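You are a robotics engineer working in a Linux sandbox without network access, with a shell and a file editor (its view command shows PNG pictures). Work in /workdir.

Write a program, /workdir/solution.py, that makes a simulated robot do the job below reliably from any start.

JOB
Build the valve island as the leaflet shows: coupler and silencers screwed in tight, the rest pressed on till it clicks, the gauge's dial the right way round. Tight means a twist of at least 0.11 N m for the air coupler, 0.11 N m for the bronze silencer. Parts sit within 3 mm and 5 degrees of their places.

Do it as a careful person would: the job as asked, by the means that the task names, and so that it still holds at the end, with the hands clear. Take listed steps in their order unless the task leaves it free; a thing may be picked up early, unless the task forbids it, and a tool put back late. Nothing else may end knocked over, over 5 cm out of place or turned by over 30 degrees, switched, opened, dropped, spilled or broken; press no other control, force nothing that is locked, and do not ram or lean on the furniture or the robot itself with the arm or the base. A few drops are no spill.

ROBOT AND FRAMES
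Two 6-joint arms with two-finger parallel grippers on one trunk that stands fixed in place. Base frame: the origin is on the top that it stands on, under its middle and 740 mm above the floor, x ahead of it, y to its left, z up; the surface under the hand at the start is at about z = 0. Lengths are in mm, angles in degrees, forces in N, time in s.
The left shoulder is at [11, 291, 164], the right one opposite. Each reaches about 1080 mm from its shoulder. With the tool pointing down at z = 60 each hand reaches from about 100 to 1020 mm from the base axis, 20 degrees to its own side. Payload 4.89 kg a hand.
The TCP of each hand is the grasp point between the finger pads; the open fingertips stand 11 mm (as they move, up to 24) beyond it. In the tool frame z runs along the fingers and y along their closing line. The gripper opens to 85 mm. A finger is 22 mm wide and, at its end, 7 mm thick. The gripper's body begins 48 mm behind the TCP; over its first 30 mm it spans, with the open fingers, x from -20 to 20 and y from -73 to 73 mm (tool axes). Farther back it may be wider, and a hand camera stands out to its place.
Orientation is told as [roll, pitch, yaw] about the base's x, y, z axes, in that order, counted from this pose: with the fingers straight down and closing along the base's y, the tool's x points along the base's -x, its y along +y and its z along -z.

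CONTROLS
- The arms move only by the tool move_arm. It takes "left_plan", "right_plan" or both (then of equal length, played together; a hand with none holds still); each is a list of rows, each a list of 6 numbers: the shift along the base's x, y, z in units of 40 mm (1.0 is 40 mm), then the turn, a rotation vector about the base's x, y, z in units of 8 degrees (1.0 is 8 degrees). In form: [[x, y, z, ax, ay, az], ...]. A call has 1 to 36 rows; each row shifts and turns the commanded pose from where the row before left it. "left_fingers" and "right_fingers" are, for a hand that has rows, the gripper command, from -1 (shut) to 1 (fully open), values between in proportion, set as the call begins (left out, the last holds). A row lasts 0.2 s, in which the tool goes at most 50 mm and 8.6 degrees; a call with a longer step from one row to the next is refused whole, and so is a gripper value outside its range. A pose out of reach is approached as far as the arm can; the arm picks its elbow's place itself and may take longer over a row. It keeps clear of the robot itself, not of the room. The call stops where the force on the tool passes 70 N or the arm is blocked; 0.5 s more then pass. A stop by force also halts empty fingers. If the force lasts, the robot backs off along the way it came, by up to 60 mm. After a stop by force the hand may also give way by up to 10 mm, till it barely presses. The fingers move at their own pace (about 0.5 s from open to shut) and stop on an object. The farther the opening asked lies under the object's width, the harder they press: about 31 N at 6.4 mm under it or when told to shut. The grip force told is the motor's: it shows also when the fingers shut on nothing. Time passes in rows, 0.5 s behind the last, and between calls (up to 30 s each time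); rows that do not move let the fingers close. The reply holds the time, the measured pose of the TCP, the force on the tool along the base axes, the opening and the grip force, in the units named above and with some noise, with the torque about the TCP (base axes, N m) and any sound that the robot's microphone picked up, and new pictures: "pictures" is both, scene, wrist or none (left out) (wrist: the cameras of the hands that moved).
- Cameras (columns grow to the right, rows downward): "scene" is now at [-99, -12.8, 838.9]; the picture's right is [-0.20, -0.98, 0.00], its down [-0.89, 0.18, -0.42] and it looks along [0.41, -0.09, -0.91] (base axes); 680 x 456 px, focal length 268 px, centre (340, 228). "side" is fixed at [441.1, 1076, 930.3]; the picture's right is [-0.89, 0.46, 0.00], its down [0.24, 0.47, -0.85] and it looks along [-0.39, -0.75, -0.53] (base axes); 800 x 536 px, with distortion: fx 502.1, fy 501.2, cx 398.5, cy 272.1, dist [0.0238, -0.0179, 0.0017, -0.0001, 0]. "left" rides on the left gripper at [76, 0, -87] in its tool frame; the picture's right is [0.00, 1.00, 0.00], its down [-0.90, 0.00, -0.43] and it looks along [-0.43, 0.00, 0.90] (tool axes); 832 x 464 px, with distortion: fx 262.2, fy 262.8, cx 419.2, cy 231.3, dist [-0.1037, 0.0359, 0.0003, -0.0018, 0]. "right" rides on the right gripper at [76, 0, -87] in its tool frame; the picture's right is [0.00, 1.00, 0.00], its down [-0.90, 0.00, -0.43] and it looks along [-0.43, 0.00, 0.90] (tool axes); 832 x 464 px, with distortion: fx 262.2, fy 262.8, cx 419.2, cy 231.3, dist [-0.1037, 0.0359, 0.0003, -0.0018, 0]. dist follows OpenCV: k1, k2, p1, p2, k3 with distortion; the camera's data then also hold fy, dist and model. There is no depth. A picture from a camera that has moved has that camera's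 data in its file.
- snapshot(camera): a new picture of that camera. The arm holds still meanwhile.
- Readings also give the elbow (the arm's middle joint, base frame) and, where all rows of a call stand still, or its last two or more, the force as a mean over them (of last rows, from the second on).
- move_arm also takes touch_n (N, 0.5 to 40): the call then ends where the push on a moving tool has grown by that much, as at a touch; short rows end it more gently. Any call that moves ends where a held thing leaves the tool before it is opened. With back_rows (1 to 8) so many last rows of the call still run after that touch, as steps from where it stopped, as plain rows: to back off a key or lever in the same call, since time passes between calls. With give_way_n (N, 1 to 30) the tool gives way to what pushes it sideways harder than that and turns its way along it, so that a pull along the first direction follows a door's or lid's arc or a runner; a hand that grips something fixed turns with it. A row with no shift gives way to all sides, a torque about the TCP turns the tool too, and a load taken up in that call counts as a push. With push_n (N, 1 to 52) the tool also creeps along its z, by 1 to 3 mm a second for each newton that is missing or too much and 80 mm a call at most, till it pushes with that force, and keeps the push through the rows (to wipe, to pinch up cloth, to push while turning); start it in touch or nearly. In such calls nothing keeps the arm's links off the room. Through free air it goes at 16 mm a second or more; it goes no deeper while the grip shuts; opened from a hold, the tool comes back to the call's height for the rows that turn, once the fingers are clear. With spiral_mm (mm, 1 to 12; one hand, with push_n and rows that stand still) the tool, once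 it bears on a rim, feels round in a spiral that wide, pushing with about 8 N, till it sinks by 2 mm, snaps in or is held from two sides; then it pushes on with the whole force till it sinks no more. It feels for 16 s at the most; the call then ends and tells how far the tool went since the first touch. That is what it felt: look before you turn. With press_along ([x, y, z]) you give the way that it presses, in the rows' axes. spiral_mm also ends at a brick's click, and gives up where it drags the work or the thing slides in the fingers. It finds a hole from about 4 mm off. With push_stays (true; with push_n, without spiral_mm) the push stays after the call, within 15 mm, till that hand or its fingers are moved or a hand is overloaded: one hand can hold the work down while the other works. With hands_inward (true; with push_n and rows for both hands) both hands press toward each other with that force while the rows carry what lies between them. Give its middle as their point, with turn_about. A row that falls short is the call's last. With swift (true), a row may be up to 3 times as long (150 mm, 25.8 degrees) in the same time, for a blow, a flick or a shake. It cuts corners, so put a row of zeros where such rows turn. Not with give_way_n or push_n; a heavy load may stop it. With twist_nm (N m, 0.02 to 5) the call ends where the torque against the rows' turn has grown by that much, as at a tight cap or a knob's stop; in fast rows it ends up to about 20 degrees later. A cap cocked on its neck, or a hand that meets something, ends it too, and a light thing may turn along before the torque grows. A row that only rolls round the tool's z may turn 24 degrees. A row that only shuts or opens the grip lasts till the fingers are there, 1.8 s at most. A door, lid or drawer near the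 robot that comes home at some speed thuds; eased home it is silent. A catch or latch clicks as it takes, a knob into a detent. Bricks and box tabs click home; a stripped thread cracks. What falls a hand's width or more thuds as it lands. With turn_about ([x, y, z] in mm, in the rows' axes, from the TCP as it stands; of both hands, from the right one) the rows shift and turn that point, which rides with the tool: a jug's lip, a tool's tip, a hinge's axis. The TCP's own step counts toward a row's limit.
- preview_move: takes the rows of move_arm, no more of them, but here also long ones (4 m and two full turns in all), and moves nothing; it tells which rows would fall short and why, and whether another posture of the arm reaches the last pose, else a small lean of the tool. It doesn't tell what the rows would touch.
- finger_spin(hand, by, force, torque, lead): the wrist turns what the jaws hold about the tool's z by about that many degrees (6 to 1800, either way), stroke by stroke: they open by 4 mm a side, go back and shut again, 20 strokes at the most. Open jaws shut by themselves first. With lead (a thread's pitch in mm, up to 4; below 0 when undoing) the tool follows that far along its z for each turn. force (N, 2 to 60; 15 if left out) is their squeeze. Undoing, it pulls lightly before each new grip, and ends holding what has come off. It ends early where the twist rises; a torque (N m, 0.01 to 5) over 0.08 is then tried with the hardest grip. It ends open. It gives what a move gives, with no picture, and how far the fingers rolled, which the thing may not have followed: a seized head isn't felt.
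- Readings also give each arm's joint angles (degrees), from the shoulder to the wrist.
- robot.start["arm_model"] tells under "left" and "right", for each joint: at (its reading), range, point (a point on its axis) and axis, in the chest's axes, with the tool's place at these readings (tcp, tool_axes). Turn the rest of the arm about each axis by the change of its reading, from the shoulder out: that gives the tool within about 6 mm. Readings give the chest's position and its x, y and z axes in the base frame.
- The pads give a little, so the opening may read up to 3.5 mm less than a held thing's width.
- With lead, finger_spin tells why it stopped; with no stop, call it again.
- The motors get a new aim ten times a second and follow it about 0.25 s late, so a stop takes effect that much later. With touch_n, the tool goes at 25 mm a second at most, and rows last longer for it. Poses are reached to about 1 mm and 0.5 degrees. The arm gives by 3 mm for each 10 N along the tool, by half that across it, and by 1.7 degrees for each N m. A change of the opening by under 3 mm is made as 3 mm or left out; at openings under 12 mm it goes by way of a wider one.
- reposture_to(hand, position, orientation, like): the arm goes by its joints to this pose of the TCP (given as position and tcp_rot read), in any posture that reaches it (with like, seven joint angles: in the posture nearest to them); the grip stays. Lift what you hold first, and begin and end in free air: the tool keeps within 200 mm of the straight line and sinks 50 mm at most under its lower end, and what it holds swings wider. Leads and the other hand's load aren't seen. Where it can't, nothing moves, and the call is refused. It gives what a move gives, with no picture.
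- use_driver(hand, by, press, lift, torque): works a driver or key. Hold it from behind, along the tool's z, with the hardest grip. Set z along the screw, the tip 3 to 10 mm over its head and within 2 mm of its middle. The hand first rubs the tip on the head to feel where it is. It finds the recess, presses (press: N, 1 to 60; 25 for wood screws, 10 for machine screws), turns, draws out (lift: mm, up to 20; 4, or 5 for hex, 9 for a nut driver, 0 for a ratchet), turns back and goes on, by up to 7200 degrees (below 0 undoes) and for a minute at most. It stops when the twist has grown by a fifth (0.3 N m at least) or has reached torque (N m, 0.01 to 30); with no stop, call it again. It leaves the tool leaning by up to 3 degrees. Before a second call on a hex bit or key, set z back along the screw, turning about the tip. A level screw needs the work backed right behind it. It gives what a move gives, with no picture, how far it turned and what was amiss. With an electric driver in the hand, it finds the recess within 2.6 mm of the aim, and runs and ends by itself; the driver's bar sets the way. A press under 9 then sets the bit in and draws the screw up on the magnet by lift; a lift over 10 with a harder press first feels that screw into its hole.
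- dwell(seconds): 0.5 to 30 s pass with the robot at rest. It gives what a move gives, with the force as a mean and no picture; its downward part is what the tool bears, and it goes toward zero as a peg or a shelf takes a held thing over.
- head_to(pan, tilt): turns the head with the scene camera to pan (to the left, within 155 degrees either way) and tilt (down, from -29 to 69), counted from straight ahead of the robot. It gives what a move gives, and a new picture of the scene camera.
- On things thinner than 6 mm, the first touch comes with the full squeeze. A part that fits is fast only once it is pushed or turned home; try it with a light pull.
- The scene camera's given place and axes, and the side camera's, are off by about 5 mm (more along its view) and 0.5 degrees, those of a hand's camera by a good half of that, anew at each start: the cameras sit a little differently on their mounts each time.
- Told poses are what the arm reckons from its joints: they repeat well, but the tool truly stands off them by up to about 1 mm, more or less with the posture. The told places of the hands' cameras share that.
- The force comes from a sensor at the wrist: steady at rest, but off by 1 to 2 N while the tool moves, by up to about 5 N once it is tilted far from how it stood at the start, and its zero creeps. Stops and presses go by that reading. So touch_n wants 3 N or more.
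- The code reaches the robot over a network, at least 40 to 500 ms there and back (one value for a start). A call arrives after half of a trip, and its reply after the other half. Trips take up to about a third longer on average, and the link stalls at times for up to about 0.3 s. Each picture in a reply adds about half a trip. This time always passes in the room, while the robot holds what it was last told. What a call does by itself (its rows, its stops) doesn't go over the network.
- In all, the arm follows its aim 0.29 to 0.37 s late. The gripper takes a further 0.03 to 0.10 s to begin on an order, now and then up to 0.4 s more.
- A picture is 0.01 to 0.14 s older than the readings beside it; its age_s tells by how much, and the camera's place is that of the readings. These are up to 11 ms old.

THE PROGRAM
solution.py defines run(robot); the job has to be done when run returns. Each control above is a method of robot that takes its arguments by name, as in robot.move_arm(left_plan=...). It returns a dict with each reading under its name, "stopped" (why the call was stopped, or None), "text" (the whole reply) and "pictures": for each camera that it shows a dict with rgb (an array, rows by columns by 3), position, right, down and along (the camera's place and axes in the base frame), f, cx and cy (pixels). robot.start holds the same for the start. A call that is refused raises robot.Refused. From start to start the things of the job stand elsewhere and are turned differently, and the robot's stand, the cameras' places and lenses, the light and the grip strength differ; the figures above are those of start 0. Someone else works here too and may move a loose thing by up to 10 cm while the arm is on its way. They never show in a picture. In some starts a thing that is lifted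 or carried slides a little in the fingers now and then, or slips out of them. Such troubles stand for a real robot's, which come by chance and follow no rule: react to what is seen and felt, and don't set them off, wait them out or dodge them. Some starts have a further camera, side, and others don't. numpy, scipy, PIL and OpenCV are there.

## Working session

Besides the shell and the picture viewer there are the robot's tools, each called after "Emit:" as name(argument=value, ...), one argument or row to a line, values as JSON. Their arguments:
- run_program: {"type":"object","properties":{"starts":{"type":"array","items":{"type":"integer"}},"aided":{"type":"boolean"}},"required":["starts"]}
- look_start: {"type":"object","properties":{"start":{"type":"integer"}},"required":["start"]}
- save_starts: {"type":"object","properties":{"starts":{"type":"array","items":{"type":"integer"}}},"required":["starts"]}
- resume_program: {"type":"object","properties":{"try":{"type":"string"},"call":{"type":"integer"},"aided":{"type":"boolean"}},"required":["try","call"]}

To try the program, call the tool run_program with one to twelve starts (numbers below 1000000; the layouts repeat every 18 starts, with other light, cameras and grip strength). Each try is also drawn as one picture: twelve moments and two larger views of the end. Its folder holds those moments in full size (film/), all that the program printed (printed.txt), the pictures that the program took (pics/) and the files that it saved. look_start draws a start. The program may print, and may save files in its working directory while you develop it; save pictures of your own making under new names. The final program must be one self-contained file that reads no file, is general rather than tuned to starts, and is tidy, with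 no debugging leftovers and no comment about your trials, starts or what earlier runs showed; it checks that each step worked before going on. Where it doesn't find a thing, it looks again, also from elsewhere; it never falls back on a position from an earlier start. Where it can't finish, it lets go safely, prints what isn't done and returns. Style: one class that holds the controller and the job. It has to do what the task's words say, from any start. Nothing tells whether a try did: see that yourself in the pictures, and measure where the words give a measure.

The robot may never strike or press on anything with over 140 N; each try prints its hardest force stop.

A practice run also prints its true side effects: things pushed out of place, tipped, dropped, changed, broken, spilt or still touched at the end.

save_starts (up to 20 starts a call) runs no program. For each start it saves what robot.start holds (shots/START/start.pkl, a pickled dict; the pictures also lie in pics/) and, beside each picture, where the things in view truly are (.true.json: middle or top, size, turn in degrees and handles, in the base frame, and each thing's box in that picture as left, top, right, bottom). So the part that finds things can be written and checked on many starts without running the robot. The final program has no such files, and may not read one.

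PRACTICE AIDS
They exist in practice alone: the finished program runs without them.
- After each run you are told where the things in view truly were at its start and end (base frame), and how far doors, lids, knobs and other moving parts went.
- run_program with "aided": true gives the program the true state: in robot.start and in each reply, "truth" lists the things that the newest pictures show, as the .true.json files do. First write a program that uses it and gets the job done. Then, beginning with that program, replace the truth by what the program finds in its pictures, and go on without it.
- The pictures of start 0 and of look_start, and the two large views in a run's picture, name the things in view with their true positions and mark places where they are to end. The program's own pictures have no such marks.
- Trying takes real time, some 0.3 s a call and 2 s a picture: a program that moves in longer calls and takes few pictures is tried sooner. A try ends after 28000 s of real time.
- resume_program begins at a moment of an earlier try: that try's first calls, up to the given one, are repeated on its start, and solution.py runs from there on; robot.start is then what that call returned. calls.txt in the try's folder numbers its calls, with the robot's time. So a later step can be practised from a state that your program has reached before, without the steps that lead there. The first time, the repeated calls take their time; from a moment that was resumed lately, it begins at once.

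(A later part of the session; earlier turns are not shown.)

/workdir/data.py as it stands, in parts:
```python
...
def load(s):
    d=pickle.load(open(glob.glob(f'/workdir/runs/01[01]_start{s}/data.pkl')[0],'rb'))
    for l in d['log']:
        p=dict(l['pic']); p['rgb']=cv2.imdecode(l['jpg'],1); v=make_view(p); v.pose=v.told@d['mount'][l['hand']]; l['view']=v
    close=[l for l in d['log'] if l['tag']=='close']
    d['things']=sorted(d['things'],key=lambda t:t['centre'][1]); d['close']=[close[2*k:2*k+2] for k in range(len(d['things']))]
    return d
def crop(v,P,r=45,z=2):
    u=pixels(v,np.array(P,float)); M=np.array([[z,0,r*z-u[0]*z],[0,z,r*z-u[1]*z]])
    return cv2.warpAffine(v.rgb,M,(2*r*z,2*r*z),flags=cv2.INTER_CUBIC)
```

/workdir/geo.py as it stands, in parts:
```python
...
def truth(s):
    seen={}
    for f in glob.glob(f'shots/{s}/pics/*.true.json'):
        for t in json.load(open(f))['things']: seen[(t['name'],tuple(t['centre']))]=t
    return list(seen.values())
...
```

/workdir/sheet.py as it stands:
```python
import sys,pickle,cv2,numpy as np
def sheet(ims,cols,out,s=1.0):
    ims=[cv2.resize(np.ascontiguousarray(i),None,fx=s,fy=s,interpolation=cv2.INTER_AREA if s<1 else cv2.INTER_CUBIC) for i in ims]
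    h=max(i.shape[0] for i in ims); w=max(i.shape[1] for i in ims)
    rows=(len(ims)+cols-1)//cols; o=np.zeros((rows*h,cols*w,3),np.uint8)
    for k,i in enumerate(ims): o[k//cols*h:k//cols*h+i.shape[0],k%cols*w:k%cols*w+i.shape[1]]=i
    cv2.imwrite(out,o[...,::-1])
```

```bash
cd /workdir && cat src/d_ctrl.py; cat src/x_survey.py 2>/dev/null || cat x_survey.py
```

```text
# ---------------------------------------------------------------------------------------------
# The controller and the job
# ---------------------------------------------------------------------------------------------

class ValveIslandBuilder:
    """Moves the arms, keeps track of the bench and builds the island."""

    def __init__(self, robot):
        self.robot = robot
        self.state = robot.start
        self.random = np.random.default_rng(0)
        self.mount = {hand: np.eye(4) for hand in MIRROR}
        self.manifold = None
        self.furniture = []
        self.strangers = []
        self.parts = []
        self.out = set(MIRROR)
        self.load = None

    # ----- readings and plain moves -----

    def tool(self, hand):
        pose = shift(*self.state[hand + "_position"])
        pose[:3, :3] = Rotation.from_euler("xyz", self.state[hand + "_tcp_rot"], degrees=True).as_matrix()
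        return pose @ TOOL_DOWN

    def joints(self, hand):
        return np.delete(np.array(self.state[hand + "_joint angles"], float), 2)

    def gap(self, hand):
        return min(max(self.state[hand + "_finger_gap"], 0.0), FULLY_OPEN)

    def play(self, hand, rows, gap=None, **options):
        """Plays rows of shifts and turns; tells whether all of them ran."""
        rows = (np.asarray(rows, float) / [40, 40, 40, 8, 8, 8]).tolist()
        if gap is not None:
            options[hand + "_fingers"] = 2 * gap / FULLY_OPEN - 1
        for first in range(0, len(rows), 36):
            self.state = self.robot.move_arm(**{hand + "_plan": rows[first:first + 36]}, **options)
            if self.state["stopped"] or any("out of reach" in key for key in self.state):
                return False
        return True

    def glide(self, hand, goal, stride=30.0, **options):
        """Goes straight to a pose."""
        moved, turned = step_between(self.tool(hand), goal)
        count = max(1, math.ceil(length(moved) / stride), math.ceil(length(turned) / 6))
        return self.play(hand, [np.append(moved, turned) / count] * count, **options)

    def settle(self, hand, goal):
        """Takes out what is left between the tool and a pose that it has gone to."""
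        for _ in range(3):
            moved, turned = step_between(self.tool(hand), goal)
            if length(moved) < 0.3 and length(turned) < 0.3:
                break
            self.glide(hand, goal)

    def set_fingers(self, hand, gap):
        self.play(hand, np.zeros((3, 6)), gap=gap)

    # ----- keeping clear of things -----

    def obstacles(self, but=None):
        boxes = self.furniture + self.strangers
        for part in self.parts:
            if part is not but:
                boxes = boxes + [solid(part.pose, low, high) for low, high in part.kind.boxes]
        return boxes

    def clearance(self, hand, joints, gap, load=None, but=None):
        """For each set of joint angles: the room left to all things, and the lowest point's height."""
        room, lowest = np.full(len(joints), -1.0), np.full(len(joints), -1.0)
        valid = np.flatnonzero(np.isfinite(joints).all(-1))
        tool, links = arm_shape(hand, joints[valid])
        spare = [length((links["wrist 3"][0] - SHOULDER[hand])[:, :2]) - 125]
        spare += [capsule_gap(links[a], links[b]) - kept + 6 for a, b, kept in OWN_GAPS]
        others = MAST + list(arm_shape(OTHER[hand], self.joints(OTHER[hand]) if OTHER[hand] in self.out and self.manifold is None else PARKED)[1].values())
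        spare += [capsule_gap(link, other) - 22 for other in others for link in list(links.values())[2:]]
        free = np.min(spare, 0) > 6
        if not free.any():
            return room, lowest
        balls = hand_balls(gap) if load is None else np.concatenate([hand_balls(gap), load])
        points, radii = [carried(tool[free], balls[:, :3])], [balls[:, 3]]
        for name, count in (("upper arm", 6), ("forearm", 8), ("wrist 1", 4), ("wrist 2", 4), ("wrist 3", 3)):
            start, end, radius = links[name]
            points.append(np.linspace(start[free], end[free], count, axis=1))
            radii.append(np.full(count, radius + 10))
        points, radii = np.concatenate(points, 1), np.concatenate(radii)
        bottoms = points[..., 2] - radii
        nearest = np.full(bottoms.shape, 40.0)
        for box in self.obstacles(but):
            low, high = corners(box).min(0) - 40, corners(box).max(0) + 40
            near = np.nonzero((bottoms < high[2]) & (np.abs(points[..., 1] - (low[1] + high[1]) / 2)
                                                     < (high[1] - low[1]) / 2 + radii))
            nearest[near] = np.minimum(nearest[near], distance_to(box, points[near]) - radii[near[1]])
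        room[valid[free]], lowest[valid[free]] = nearest.min(1), bottoms.min(1)
        return room, lowest

    def route(self, hand, goal, gap):
        """The shortest free way to the goal's joint angles among a few by way of raised poses, or None."""
        start = self.joints(hand)

        def least(joints):
            return np.minimum(*self.clearance(hand, joints, gap, self.load))

        def vias(q):
            raised = joints_for(hand, shift(z=np.array([35, 80, 150, 250])) @ arm_shape(hand, q)[0])
            folded = [[q[0], 10, 100, 110, 90, q[5]], [q[0], 0, 90, 90, 90, q[5]], [q[0], 0, 60, 60, 90, q[5]]]
            return [q] + [via for via in np.concatenate([raised, folded]) if np.isfinite(via).all()]

        needed, known = np.clip(0.7 * least(np.array([start, goal])).min(), 1, 15), {}

        def is_free(a, b):
            key = (a.tobytes(), b.tobytes())
            if key not in known:
                room = least(np.linspace(a, b, 3 * len(joint_path(hand, [a, b]))))
                # A way that begins too near to something only has to get clear and stay so.
                first = np.argmax(room >= needed) if a is start else 0
                known[key] = a is b or (first <= 5 and (room[first:] >= needed).all())
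            return known[key]

        ways = [(start, a, b, goal) for a in vias(start) for b in vias(goal)]
        ways.sort(key=lambda way: length(np.diff(way, axis=0) * [1, 1, 1, 0.4, 0.4, 0.3]).sum())
        for way in ways:
            if all(is_free(way[k], way[k + 1]) for k in (0, 2, 1)):
                return [start] + [b for a, b in zip(way, way[1:]) if a is not b]
        return None

    def travel(self, hand, goal, gap=None):
        """Takes the arm through free air to the goal's joint angles; tells whether it got there."""
        if goal is not PARKED and not self.park(OTHER[hand]):
            return False
        for _ in range(2):
            way = self.route(hand, goal, self.gap(hand) if gap is None else gap)
            if way is None:
                return False
            poses, _ = arm_shape(hand, joint_path(hand, way))
            self.out.add(hand)
            self.play(hand, np.concatenate(step_between(poses[:-1], poses[1:]), -1), gap=gap)
            if np.abs(self.joints(hand) - goal).max() < 4:
                return True
        return False

    def park(self, hand):
        """Folds an arm up and back, away from the bench."""
        if hand in self.out and self.travel(hand, PARKED):
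            self.out.discard(hand)
        return hand not in self.out

    def effort(self, hand, joints):
        """How far the arm has to go to each set of joint angles, a change of arms included."""
        if hand not in self.out:
            return np.full(len(joints), 260.0) + 0.3 * np.abs(joints[:, 5])
        return length((joints - self.joints(hand)) * [1, 1, 1, 0.5, 0.5, 0.5])

    # ----- looking -----

    def snapshot(self, hand):
        view = make_view(self.robot.snapshot(camera=hand)["pictures"][hand])
        view.pose = view.told @ self.mount[hand]
        return view

    def look_at(self, target, distance, hands=MIRROR, slant=(0.0, 0.0), yaw=None):
        """Takes a picture of a point from above, or as near to the wished slant and yaw as an arm gets."""
        around, tilt, roll, farther = grid(np.arange(0, 360, 45), (0, 12, 24, 36), np.arange(0, 360, 30), (0, 40))
        keep = (tilt > 0) | (around == 0)
        around, tilt, roll, farther = around[keep], tilt[keep], roll[keep], farther[keep]
        back = place_of(CAMERA_IN_TOOL)
        poses = (shift(*target) @ turn("z", around) @ turn("y", tilt) @ turn("z", roll - around) @ TOOL_DOWN
                 @ shift(-back[0], 0, -back[2] - distance - farther))
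        cost = 10 * length(tilt[:, None] * turn("z", around)[:, :2, 0] - slant) + 2 * farther
        if yaw is not None:
            cost = cost + 2 * np.abs((roll - yaw + 180) % 360 - 180)
        choices = []
        for hand in hands:
            joints = joints_for(hand, poses)
            free = np.minimum(*self.clearance(hand, joints, FULLY_OPEN)) > 14
            choices += zip(cost[free] + 0.6 * self.effort(hand, joints[free]), itertools.repeat(hand), joints[free])
        for _, hand, goal in sorted(choices, key=lambda choice: choice[0])[:6]:
            if self.travel(hand, goal, FULLY_OPEN):
                return self.snapshot(hand)
        return None

    def clear_the_view(self):
        """Parks both arms, keeping above anything that may stand on the bench."""
        for hand in MIRROR:
            self.glide(hand, shift(z=max(0.0, 400 - self.tool(hand)[2, 3])) @ self.tool(hand))
        self.furniture = [solid(HERE, (420, -1500, 0), (1500, 1500, 290))]
        return all(self.park(hand) for hand in sorted(MIRROR, key=lambda hand: MIRROR[hand] * self.tool(hand)[1, 3]))

    def find_fixture(self):
        """Finds the manifold and the leaflet with the scene camera, turning the head where need be."""
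        pan = self.state["head pan, tilt"][0]
        for pan, tilt in ((pan, 66), (0, 62), (-40, 62), (40, 62), (-20, 52), (20, 52)):
            self.state = self.robot.head_to(pan=pan, tilt=tilt)
            view = make_view(self.state["pictures"]["scene"])
            likeness, pose = match_manifold(view, (60, -700), (640, 700), np.arange(-45, 46, 3), 4.0)
            if likeness > 0.6:
                middle, yaw = pose[:2, 3], bearing(pose[:3, 0])
                _, self.manifold = match_manifold(view, middle - 10, middle + 10, yaw + np.arange(-2, 2.1, 0.5), 2.0)
                _, front = match_leaflet(view, self.manifold @ shift(200), 180)
                self.leaflet = inverse(self.manifold) @ front
                self.furnish()
                return True
        return False

    def furnish(self):
        """Puts the fixed things where the manifold's place says that they are."""
        boxes = [MANIFOLD, RACK] + BASE_PLATE + PINS + SURROUNDINGS + leaflet_solids(self.leaflet)
        self.furniture = [Record(pose=self.manifold @ box.pose, half=box.half) for box in boxes]

    def calibrate(self, hand):
        """Finds how a hand's camera sits and where that arm has the manifold, from pictures of the ports."""
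        ports = np.column_stack([PORTS[:, :2], np.full(len(PORTS), MANIFOLD_TOP)])
        views = []
        for along, distance, slant, yaw in ((0, 250, (0, 0), 0), (90, 170, (0, 0), 0), (70, 200, (0, 24), 90),
                                            (0, 220, (-24, 0), 180), (-70, 200, (0, -24), -90), (-90, 170, (0, 0), 0)):
            target = carried(self.manifold, [[-10, along, MANIFOLD_TOP]])[0]
            views.append(self.look_at(target, distance, [hand], slant, yaw))
        views = [view for view in views if view is not None]

        def unpack(x):
            mount = shift(*x[:3])
            mount[:3, :3] = Rotation.from_rotvec(x[3:6], degrees=True).as_matrix()
            for view in views:
                view.pose = view.told @ mount
            return mount, shift(x[6], x[7], x[9]) @ turn("z", x[8])

        def errors(x):
            places = carried(unpack(x)[1], ports)
            return np.concatenate([pixels(view, places[k]) - seen for view, k, seen in sightings]
                                  + [x[:3] / 8, x[3:6], x[9:]])

        x = np.array([0, 0, 0, 0, 0, 0, *self.manifold[:2, 3], bearing(self.manifold[:3, 0]), 0])
        guesses = [match_manifold(view, x[6:8] - 30, x[6:8] + 30, x[8] + np.arange(-2, 3), 1.5) for view in views]
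        guesses = [pose for _, pose in guesses]
        for _ in range(3):
            sightings = [(view, k, find_port(view, place, PORTS[k, 2]))
                         for view, guess in zip(views, guesses) for k, place in enumerate(carried(guess, ports))]
            sightings = [sighting for sighting in sightings if sighting[2] is not None]
            if len(sightings) < 12:
                return False
            fit = least_squares(errors, x, loss="soft_l1", f_scale=0.5)
            x = fit.x
            self.mount[hand], self.manifold = unpack(x)
            guesses = [self.manifold] * len(views)
        print(hand, len(views), len(sightings), np.round(x, 2), np.median(np.abs(fit.fun)), fit.fun.std())
        self.furnish()
        return np.median(np.abs(fit.fun)) < 0.7


def run(robot):
    import sys; sys.stdout=open("out.txt","w",buffering=1)
    import pickle,time
    np.set_printoptions(suppress=True,precision=2)
    b=ValveIslandBuilder(robot); log=[]
    snap=b.snapshot
    def logged(hand):
        r=robot.snapshot(camera=hand); p=r['pictures'][hand]
        v=make_view(p); v.pose=v.told@b.mount[hand]
        log.append(dict(hand=hand,pic={k:p[k] for k in p if k!='rgb'},jpg=cv2.imencode('.png',p['rgb'])[1],truth=r.get('truth'),joints={h:b.joints(h) for h in MIRROR},tag=tag[0],pan=b.state['head pan, tilt'][0]))
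        return v
    b.snapshot=logged; tag=['cal']
    print('park',b.clear_the_view(),b.state['time_s'])
    print('fixture',b.find_fixture(),b.manifold[:2,3],b.leaflet[:2,3],b.state['time_s'])
    man={}
    for hand in ('left','right'):
        tag[0]='cal'
        print('cal',b.calibrate(hand),b.state['time_s'],time.process_time()); man[hand]=b.manifold
        tag[0]='survey'
        ys=(400,135) if hand=='left' else (-135,-400)
        for k,y in enumerate(ys):
            for x in (-210,0,190)[::1 if k else -1]:
                t=carried(b.manifold,[[x,y,0]])[0]
                v=b.look_at(t,310,[hand]) or (b.look_at(t,310) if hand=='right' else None)
                print('survey',x,y,None if v is None else (v.pose[:3,3],b.out),b.state['time_s'],b.state['stopped'])
    tag[0]='close'
    things={}
    for l in log:
        for t in l['truth']: things[tuple(t['centre'])]=t
    things=[t for t in things.values() if any(n in t['name'] for n in('coupler','silencer','fitting','gauge','solenoid'))]
    for t in sorted(things,key=lambda t:t['centre'][1]):
        for slant in ((0,0),(-24,0)):
            v=b.look_at(np.array(t['centre'])*[1,1,0],175,slant=slant)
            print('close',t['name'],t['centre'],None if v is None else (v.pose[:3,3],b.out),b.state['time_s'],b.state['stopped'])
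    pickle.dump(dict(log=log,mount=b.mount,man=man,leaflet=b.leaflet,things=things),open('data.pkl','wb'))
    print('cpu',time.process_time())
```

```bash
cd /workdir && cat data.py t4.py mock.py; cat t3.py; ls v runs start0/pics | head -120
```

```text
import pickle,glob,os
for f in 'src/a_geo src/b_model src/c_vision'.split(): exec(open(f'/workdir/{f}.py').read())
from sheet import sheet
STARTS=[0,1,2,4,5,6,7,8,9,10,11,12,13,14,15,17]
def load(s):
    d=pickle.load(open(glob.glob(f'/workdir/runs/01[01]_start{s}/data.pkl')[0],'rb'))
    for l in d['log']:
        p=dict(l['pic']); p['rgb']=cv2.imdecode(l['jpg'],1); v=make_view(p); v.pose=v.told@d['mount'][l['hand']]; l['view']=v
    close=[l for l in d['log'] if l['tag']=='close']
    d['things']=sorted(d['things'],key=lambda t:t['centre'][1]); d['close']=[close[2*k:2*k+2] for k in range(len(d['things']))]
    return d
def crop(v,P,r=45,z=2):
    u=pixels(v,np.array(P,float)); M=np.array([[z,0,r*z-u[0]*z],[0,z,r*z-u[1]*z]])
    return cv2.warpAffine(v.rgb,M,(2*r*z,2*r*z),flags=cv2.INTER_CUBIC)
from data import *
import sys,time
np.set_printoptions(suppress=True,precision=1,linewidth=200)
def prep(d,l):
    M=d['man'][l['hand']]; scr=[placed(M,b) for b in SURROUNDINGS+leaflet_solids(d['leaflet'])]
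    links=MAST+[c for h in MIRROR for n,c in arm_shape(h,l['joints'][h])[1].items() if h!=l['hand'] or n in('column','shoulder','upper arm','elbow','forearm')]
    read_colours(l['view'],M,scr,links); return l['view']
def mid(p): return carried(p.pose,[[0,0,p.kind.height/2]])[0]
def tilt(p): return np.degrees(np.arccos(np.clip(p.pose[2,2],-1,1)))
def same(p,t): return all(w in t['name'] for w in p.kind.name.split())
def draw(v,p,r=50,z=2):
    im=v.rgb.copy(); c=mid(p); im=crop(v,c,r,z); u=pixels(v,c)
    for pc in p.kind.pieces:
        h=cv2.convexHull(np.round(16*((pixels(v,carried(p.pose,pc.points))-u)*z+r*z)).astype('i4')); cv2.polylines(im,[h],True,(255,0,255),1,cv2.LINE_AA,4)
    return im
if __name__=='__main__':
  for s in map(int,sys.argv[1:]):
    d=load(s); t0=time.time(); M=d['man']['right']
    V=[prep(d,l) for l in d['log'] if l['tag']=='survey']; t1=time.time()
    P=find_parts(V,M,[placed(M,b) for b in [MANIFOLD,RACK]+FOOT]); print('start',s,len(P),round(t1-t0,1),round(time.time()-t1,1))
    used=[]; txt=[]
    for t in d['things']:
        c=[p for p in P if same(p,t) and length(mid(p)-t['centre'])<15]
        if not c: print('   MISSED',t['name'],t['centre'],t['tilt']); continue
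        p=c[0]; used.append(id(p)); e=length(mid(p)-t['centre'])
        txt.append('%s %.2f'%(p.kind.name[:3],p.likeness))
        if e>3 or abs(tilt(p)-t['tilt'])>6: print('   off',t['name'],t['centre'],t['tilt'],mid(p),round(tilt(p)),round(p.likeness,2))
    print('  ',' '.join(txt))
    for p in P:
        if id(p) not in used: print('   FALSE',p.kind.name,mid(p),mid(p)[:2]-M[:2,3],round(tilt(p)),round(p.likeness,2))
import geo,copy
class Mock:
    class Refused(Exception): pass
    def __init__(s,n):
        s.start=geo.start(n); s.st={k:v for k,v in s.start.items() if k not in('pictures','text','arm_model')}; s.short=0
        s.T={h:arm_shape(h,np.delete(s.start[h+'_joint angles'],2))[0] for h in MIRROR}
    def move_arm(s,**k):
        s.st={a:b for a,b in s.st.items() if 'reach' not in a}; s.st['stopped']=None
        for h in MIRROR:
            if h+'_plan' not in k: continue
            assert 1<=len(k[h+'_plan'])<=36
            for r in k[h+'_plan']:
                d=np.array(r[:3])*40; w=np.array(r[3:])*8; assert length(d)<=50 and length(w)<=8.6,(d,w)
                T=s.T[h].copy(); T[:3,3]+=d; T[:3,:3]=Rotation.from_rotvec(w,degrees=True).as_matrix()@T[:3,:3]
                s.T[h]=T; s.st['time_s']+=0.2
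            lo,hi=JOINT_LOW.copy(),JOINT_HIGH.copy(); JOINT_LOW[:]-=2; JOINT_HIGH[:]+=2
            q=joints_for(h,s.T[h]); JOINT_LOW[:]=lo; JOINT_HIGH[:]=hi
            if np.isnan(q).any(): s.st['out of reach']=1; s.short+=1; print('SHORT',h,s.T[h][:3,3]); continue
            s.st[h+'_joint angles']=list(np.insert(q,2,0)); s.st[h+'_position']=list(s.T[h][:3,3])
            s.st[h+'_tcp_rot']=list(Rotation.from_matrix((s.T[h]@TOOL_DOWN)[:3,:3]).as_euler('xyz',degrees=True))
            if h+'_fingers' in k: s.st[h+'_finger_gap']=(k[h+'_fingers']+1)*42.5
        s.st['time_s']+=0.9
        return dict(s.st)
MAN={0:(310,-90),1:(310,10),2:(310,10),3:(310,10),4:(310,-90),5:(310,10),6:(260,-40),7:(260,-240),8:(310,-90),9:(310,10),10:(310,-90),11:(260,-440),12:(260,-440),13:(310,10),14:(310,-90),15:(310,-90),16:(310,10),17:(310,-90)}
for f in 'src/a_geo src/b_model src/c_vision src/d_ctrl mock'.split(): exec(open(f'{f}.py').read())
import time,sys
np.set_printoptions(suppress=True,precision=0,linewidth=200)
for s in map(int,sys.argv[1:]):
    m=Mock(s); b=ValveIslandBuilder(m); t=time.time()
    print(s,b.clear_the_view(),b.state['time_s'],time.time()-t)
    L=[x for x in geo.truth(s) if x['name']=='leaflet'][0]
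    b.manifold=shift(*MAN[s]); b.leaflet=inverse(b.manifold)@shift(*L['centre'][:2])@turn('z',L['yaw']+90)@shift(-96); b.furnish()
    b.snapshot=lambda h:(h,(b.tool(h)@CAMERA_IN_TOOL)[:3,3],b.joints(h),round(b.state['time_s']))
    for h in ('left','right'):
        for along, distance, slant, yaw in ((0, 250, (0, 0), 0), (90, 170, (0, 0), 0), (70, 200, (0, 24), 90),(0, 220, (-24, 0), 180), (-70, 200, (0, -24), -90), (-90, 170, (0, 0), 0)):
            print('  ',along,b.look_at(carried(b.manifold, [[-10, along, MANIFOLD_TOP]])[0],distance,[h],slant,yaw),round(time.time()-t,1))
    for y in (-400,-135,135,400):
        for x in (-210,0,190):
            p=carried(b.manifold,[[x,y,0]])[0]; print('  ',p,b.look_at(p,310),round(time.time()-t,1))
runs:
002_start0
003_start0
004_start0
005_start0
006_start0
006_start18
006_start36
007_start0
007_start18
007_start36
007_start54
008_start0
009_start0
009_start11
010_start0
010_start11
010_start17
010_start5
011_start1
011_start10
011_start12
011_start13
011_start14
011_start15
011_start2
011_start4
011_start6
011_start7
011_start8
011_start9

start0/pics:
000_left.json
000_left.png
000_right.json
000_right.png
000_scene.json
000_scene.png
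000_side.json
000_side.png

v:
a.png
b.png
c.png
d.png
scenes0.png
scenes1.png
scenes2.png
```

View /workdir/start0/pics/000_scene.png

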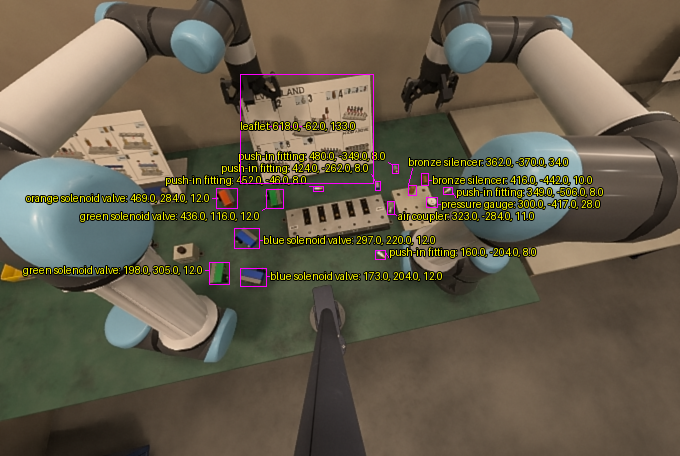

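```bash
cd /workdir && cat geo.py | head -30; python - <<'E'
import geo
MAN={0:(310,-90),1:(310,10),2:(310,10),3:(310,10),4:(310,-90),5:(310,10),6:(260,-40),7:(260,-240),8:(310,-90),9:(310,10),10:(310,-90),11:(260,-440),12:(260,-440),13:(310,10),14:(310,-90),15:(310,-90),16:(310,10),17:(310,-90)}
for s in range(18):
    T=geo.truth(s); m=MAN[s]
    o=[]
    for t in sorted(T,key=lambda t:t['name']):
        n=t['name']
        k=[a for a in('coupler','silencer','fitting','gauge','orange sol','blue sol','green sol') if a in n]
        if k: o.append('%s(%d,%d,%d|%d)'%(k[0][:3],t['centre'][0]-m[0],t['centre'][1]-m[1],t['centre'][2],t['tilt']))
    print(s,m,len(o),' '.join(o))
E
```

```text
import numpy as np, cv2, pickle, json, glob
def proj(c,P):
    P=np.asarray(P,float); d=P-c['position']
    z=d@c['along']; x=(d@c['right'])/z; y=(d@c['down'])/z
    if 'dist' in c:
        k1,k2,p1,p2,k3=c['dist']; r2=x*x+y*y; s=1+k1*r2+k2*r2*r2+k3*r2**3
        x,y=x*s+2*p1*x*y+p2*(r2+2*x*x), y*s+p1*(r2+2*y*y)+2*p2*x*y
    return np.stack([c['cx']+c['f']*x,c['cy']+c.get('fy',c['f'])*y],-1),z
def ray(c,uv):
    uv=np.asarray(uv,float); xd=(uv[...,0]-c['cx'])/c['f']; yd=(uv[...,1]-c['cy'])/c.get('fy',c['f']); x,y=xd.copy(),yd.copy()
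    if 'dist' in c:
        k1,k2,p1,p2,k3=c['dist']
        for _ in range(30):
            r2=x*x+y*y; s=1+k1*r2+k2*r2*r2+k3*r2**3
            x,y=(xd-2*p1*x*y-p2*(r2+2*x*x))/s,(yd-p1*(r2+2*y*y)-2*p2*x*y)/s
    return x[...,None]*c['right']+y[...,None]*c['down']+c['along']
def onz(c,uv,z):
    r=ray(c,uv); return c['position']+r*((z-c['position'][2])/r[...,2])[...,None]
def warp(c,o,u,v,w,h):
    g=np.array(o)+np.arange(w)[None,:,None]*np.array(u)+np.arange(h)[:,None,None]*np.array(v)
    uv,z=proj(c,g); uv[z<=0]=-10
    return cv2.remap(c['rgb'],uv[...,0].astype('f4'),uv[...,1].astype('f4'),cv2.INTER_CUBIC)
def truth(s):
    seen={}
    for f in glob.glob(f'shots/{s}/pics/*.true.json'):
        for t in json.load(open(f))['things']: seen[(t['name'],tuple(t['centre']))]=t
    return list(seen.values())
def start(s): return pickle.load(open(f'shots/{s}/start.pkl','rb'))
def save(n,rgb): cv2.imwrite(n,np.ascontiguousarray(rgb[...,::-1]))
0 (310, -90) 14 cou(13,-194,11|90) blu(-137,294,12|90) blu(-13,310,12|90) sil(52,-280,34|0) sil(106,-352,10|91) gre(-112,395,12|90) gre(126,206,12|90) ora(159,374,12|90) gau(-10,-327,28|0) fit(142,44,8|90) fit(114,-172,8|90) fit(170,-259,8|90) fit(-150,-114,8|90) fit(39,-416,8|90)
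1 (310, 10) 14 cou(144,-257,11|90) blu(-181,225,12|90) blu(117,266,12|90) sil(98,-293,10|91) sil(57,-360,10|91) gre(-85,283,12|90) gre(199,342,12|90) ora(59,385,12|90) gau(-107,-435,19|0) fit(121,-89,8|90) fit(-152,-276,8|90) fit(130,-155,8|90) fit(-137,-30,8|90) fit(-95,56,8|90)
2 (310, 10) 14 cou(117,-233,11|90) blu(-176,184,12|90) blu(66,220,12|90) sil(52,-280,34|0) sil(13,-378,10|91) gre(-130,293,12|90) gre(173,310,12|90) ora(69,352,12|90) gau(-56,-433,19|0) fit(-42,-194,10|101) fit(-106,5,8|90) fit(134,-67,8|90) fit(-93,57,8|90) fit(126,-310,8|90)
3 (310, 10) 14 cou(126,-260,11|90) blu(-133,233,12|90) blu(121,221,12|90) sil(130,-299,10|91) sil(89,-386,10|91) gre(-71,363,12|90) gre(253,308,12|90) ora(120,304,12|90) gau(16,-413,19|0) fit(-144,-325,8|90) fit(-139,-13,8|90) fit(-194,-124,8|90) fit(108,-92,8|90) fit(-115,-58,8|90)
4 (310, -90) 13 cou(104,-201,11|90) blu(-32,279,12|90) blu(138,246,12|90) sil(113,-252,10|91) sil(97,-328,10|91) gre(-132,366,12|90) gre(192,357,12|90) ora(93,440,12|90) gau(152,-351,19|0) fit(15,-184,10|101) fit(143,-114,8|90) fit(-157,34,8|90) fit(-104,-79,8|90)
5 (310, 10) 14 cou(16,-185,11|90) blu(-204,198,12|90) blu(107,201,12|90) sil(52,-280,34|0) sil(59,-366,10|91) gre(101,426,12|90) gre(148,312,12|90) ora(-32,248,12|90) gau(-42,-441,19|0) fit(106,-271,8|90) fit(121,-151,8|90) fit(-149,-24,8|90) fit(80,107,9|73) fit(-75,-6,11|105)
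6 (260, -40) 13 cou(109,-230,11|90) blu(-67,250,12|90) blu(42,216,26|0) sil(129,-299,10|91) sil(40,-420,10|91) gre(-95,352,12|90) gre(132,163,12|90) ora(52,369,12|90) gau(-10,-327,28|0) fit(231,-330,8|90) fit(-145,4,8|90) fit(-199,-66,8|90) fit(132,-86,8|90)
7 (260, -240) 14 cou(93,-184,11|90) blu(-79,221,12|90) blu(120,174,12|90) sil(128,-280,10|91) sil(111,-350,10|91) gre(-19,377,12|90) gre(221,252,12|90) ora(163,393,12|90) gau(44,-421,19|0) fit(142,-76,8|90) fit(83,-270,8|90) fit(-162,-375,8|90) fit(-243,-42,8|90) fit(143,24,8|90)
8 (310, -90) 14 cou(127,-143,11|90) blu(-211,162,12|90) blu(48,265,12|90) sil(104,-244,10|91) sil(118,-333,10|91) gre(-120,359,12|90) gre(231,287,12|90) ora(117,390,12|90) gau(-10,-327,28|0) fit(115,11,8|90) fit(-246,-76,8|90) fit(92,-289,8|90) fit(192,-299,8|90) fit(131,-213,8|90)
9 (310, 10) 13 cou(90,-125,11|90) blu(-140,179,12|90) blu(-56,281,26|0) sil(71,-194,10|91) sil(89,-294,10|91) gre(-256,268,12|90) gre(203,239,12|90) ora(87,375,12|90) gau(-10,-327,28|0) fit(-206,-177,8|90) fit(-123,-115,8|90) fit(-119,-9,8|90) fit(8,-413,8|90)
10 (310, -90) 13 cou(154,-142,11|90) blu(-134,17,12|90) blu(148,198,26|0) sil(115,-275,10|91) sil(110,-403,10|91) gre(-173,204,12|90) gre(23,265,12|90) ora(71,381,12|90) gau(24,-355,19|0) fit(117,-116,8|90) fit(-171,-90,8|90) fit(134,9,8|90) fit(-74,-122,11|107)
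11 (260, -440) 13 cou(111,-262,11|90) blu(-234,222,12|90) blu(38,292,26|0) sil(105,-309,10|91) sil(78,-401,10|91) gre(-186,332,12|90) gre(125,190,12|90) ora(-59,256,12|90) gau(-10,-327,28|0) fit(190,-274,8|90) fit(54,-460,8|90) fit(111,86,8|90) fit(163,-406,8|90)
12 (260, -440) 14 cou(132,-205,11|90) blu(-130,184,12|90) blu(17,253,12|90) sil(140,-316,10|91) sil(99,-338,10|91) gre(-133,366,12|90) gre(159,63,12|90) ora(149,366,12|90) gau(0,-355,19|0) fit(-106,-321,8|90) fit(71,-398,8|90) fit(-180,-383,8|90) fit(-49,-415,8|90) fit(-122,-203,8|90)
13 (310, 10) 14 cou(43,-190,14|83) blu(-136,134,12|90) blu(-50,293,26|0) sil(87,-202,10|91) sil(52,-327,34|0) gre(-177,224,12|90) gre(122,239,12|90) ora(77,433,12|90) gau(-10,-327,28|0) fit(-138,-123,8|90) fit(-39,-397,8|90) fit(-93,-90,8|90) fit(-180,-206,8|90) fit(-121,-184,8|90)
14 (310, -90) 14 cou(99,-226,11|90) blu(-76,271,12|90) blu(137,132,12|90) sil(52,-280,34|0) sil(89,-358,10|91) gre(-11,419,12|90) gre(141,251,12|90) ora(150,347,12|90) gau(143,-393,19|0) fit(119,-111,8|90) fit(-244,-81,8|90) fit(-154,-191,8|90) fit(94,-5,8|90) fit(124,-168,8|90)
15 (310, -90) 14 cou(146,-148,11|90) blu(-91,245,12|90) blu(103,193,12|90) sil(83,-244,10|91) sil(86,-305,10|91) gre(-174,213,12|90) gre(168,332,12|90) ora(55,325,26|0) gau(-20,-443,19|0) fit(-210,-204,8|90) fit(-94,53,8|90) fit(120,-106,8|90) fit(107,-58,8|90) fit(167,-42,8|90)
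16 (310, 10) 14 cou(90,-256,11|90) blu(-196,162,12|90) blu(21,250,12|90) sil(52,-280,34|0) sil(115,-317,10|91) gre(-109,369,12|90) gre(154,280,12|90) ora(90,373,12|90) gau(122,-447,19|0) fit(154,-136,8|90) fit(-166,-268,8|90) fit(-15,-428,8|90) fit(125,-89,8|90) fit(-103,-294,8|90)
17 (310, -90) 14 cou(58,-204,19|48) blu(-110,205,12|90) blu(6,223,12|90) sil(93,-286,10|91) sil(29,-403,10|91) gre(-195,334,12|90) gre(114,238,12|90) ora(-202,171,12|90) gau(-103,-309,19|0) fit(-92,-79,8|90) fit(-129,-142,8|90) fit(133,-149,8|90) fit(-109,93,8|90) fit(133,25,8|90)
```

```bash
cd /workdir && cat sheet.py; cat > t5.py <<'E'
from t4 import *
ims=[]
for s in (0,6,9,11,13,1,10,17):
    d=load(s)
    for t,c in zip(d['things'],d['close']):
        if 'gauge' in t['name'] or ('coupler' in t['name'] and s in(0,13,17,9)) or (t['tilt']<10 and 'valve' in t['name'] and s in (6,9)):
            for l in c: ims.append(crop(l['view'],t['centre'],45,2))
rows=[np.hstack(ims[i:i+8]+[np.zeros_like(ims[0])]*(8-len(ims[i:i+8]))) for i in range(0,len(ims),8)]
cv2.imwrite('v/a.png',np.vstack(rows)[...,::-1])
E
python t5.py
```

```text
import sys,pickle,cv2,numpy as np
def sheet(ims,cols,out,s=1.0):
    ims=[cv2.resize(np.ascontiguousarray(i),None,fx=s,fy=s,interpolation=cv2.INTER_AREA if s<1 else cv2.INTER_CUBIC) for i in ims]
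    h=max(i.shape[0] for i in ims); w=max(i.shape[1] for i in ims)
    rows=(len(ims)+cols-1)//cols; o=np.zeros((rows*h,cols*w,3),np.uint8)
    for k,i in enumerate(ims): o[k//cols*h:k//cols*h+i.shape[0],k%cols*w:k%cols*w+i.shape[1]]=i
    cv2.imwrite(out,o[...,::-1])
```

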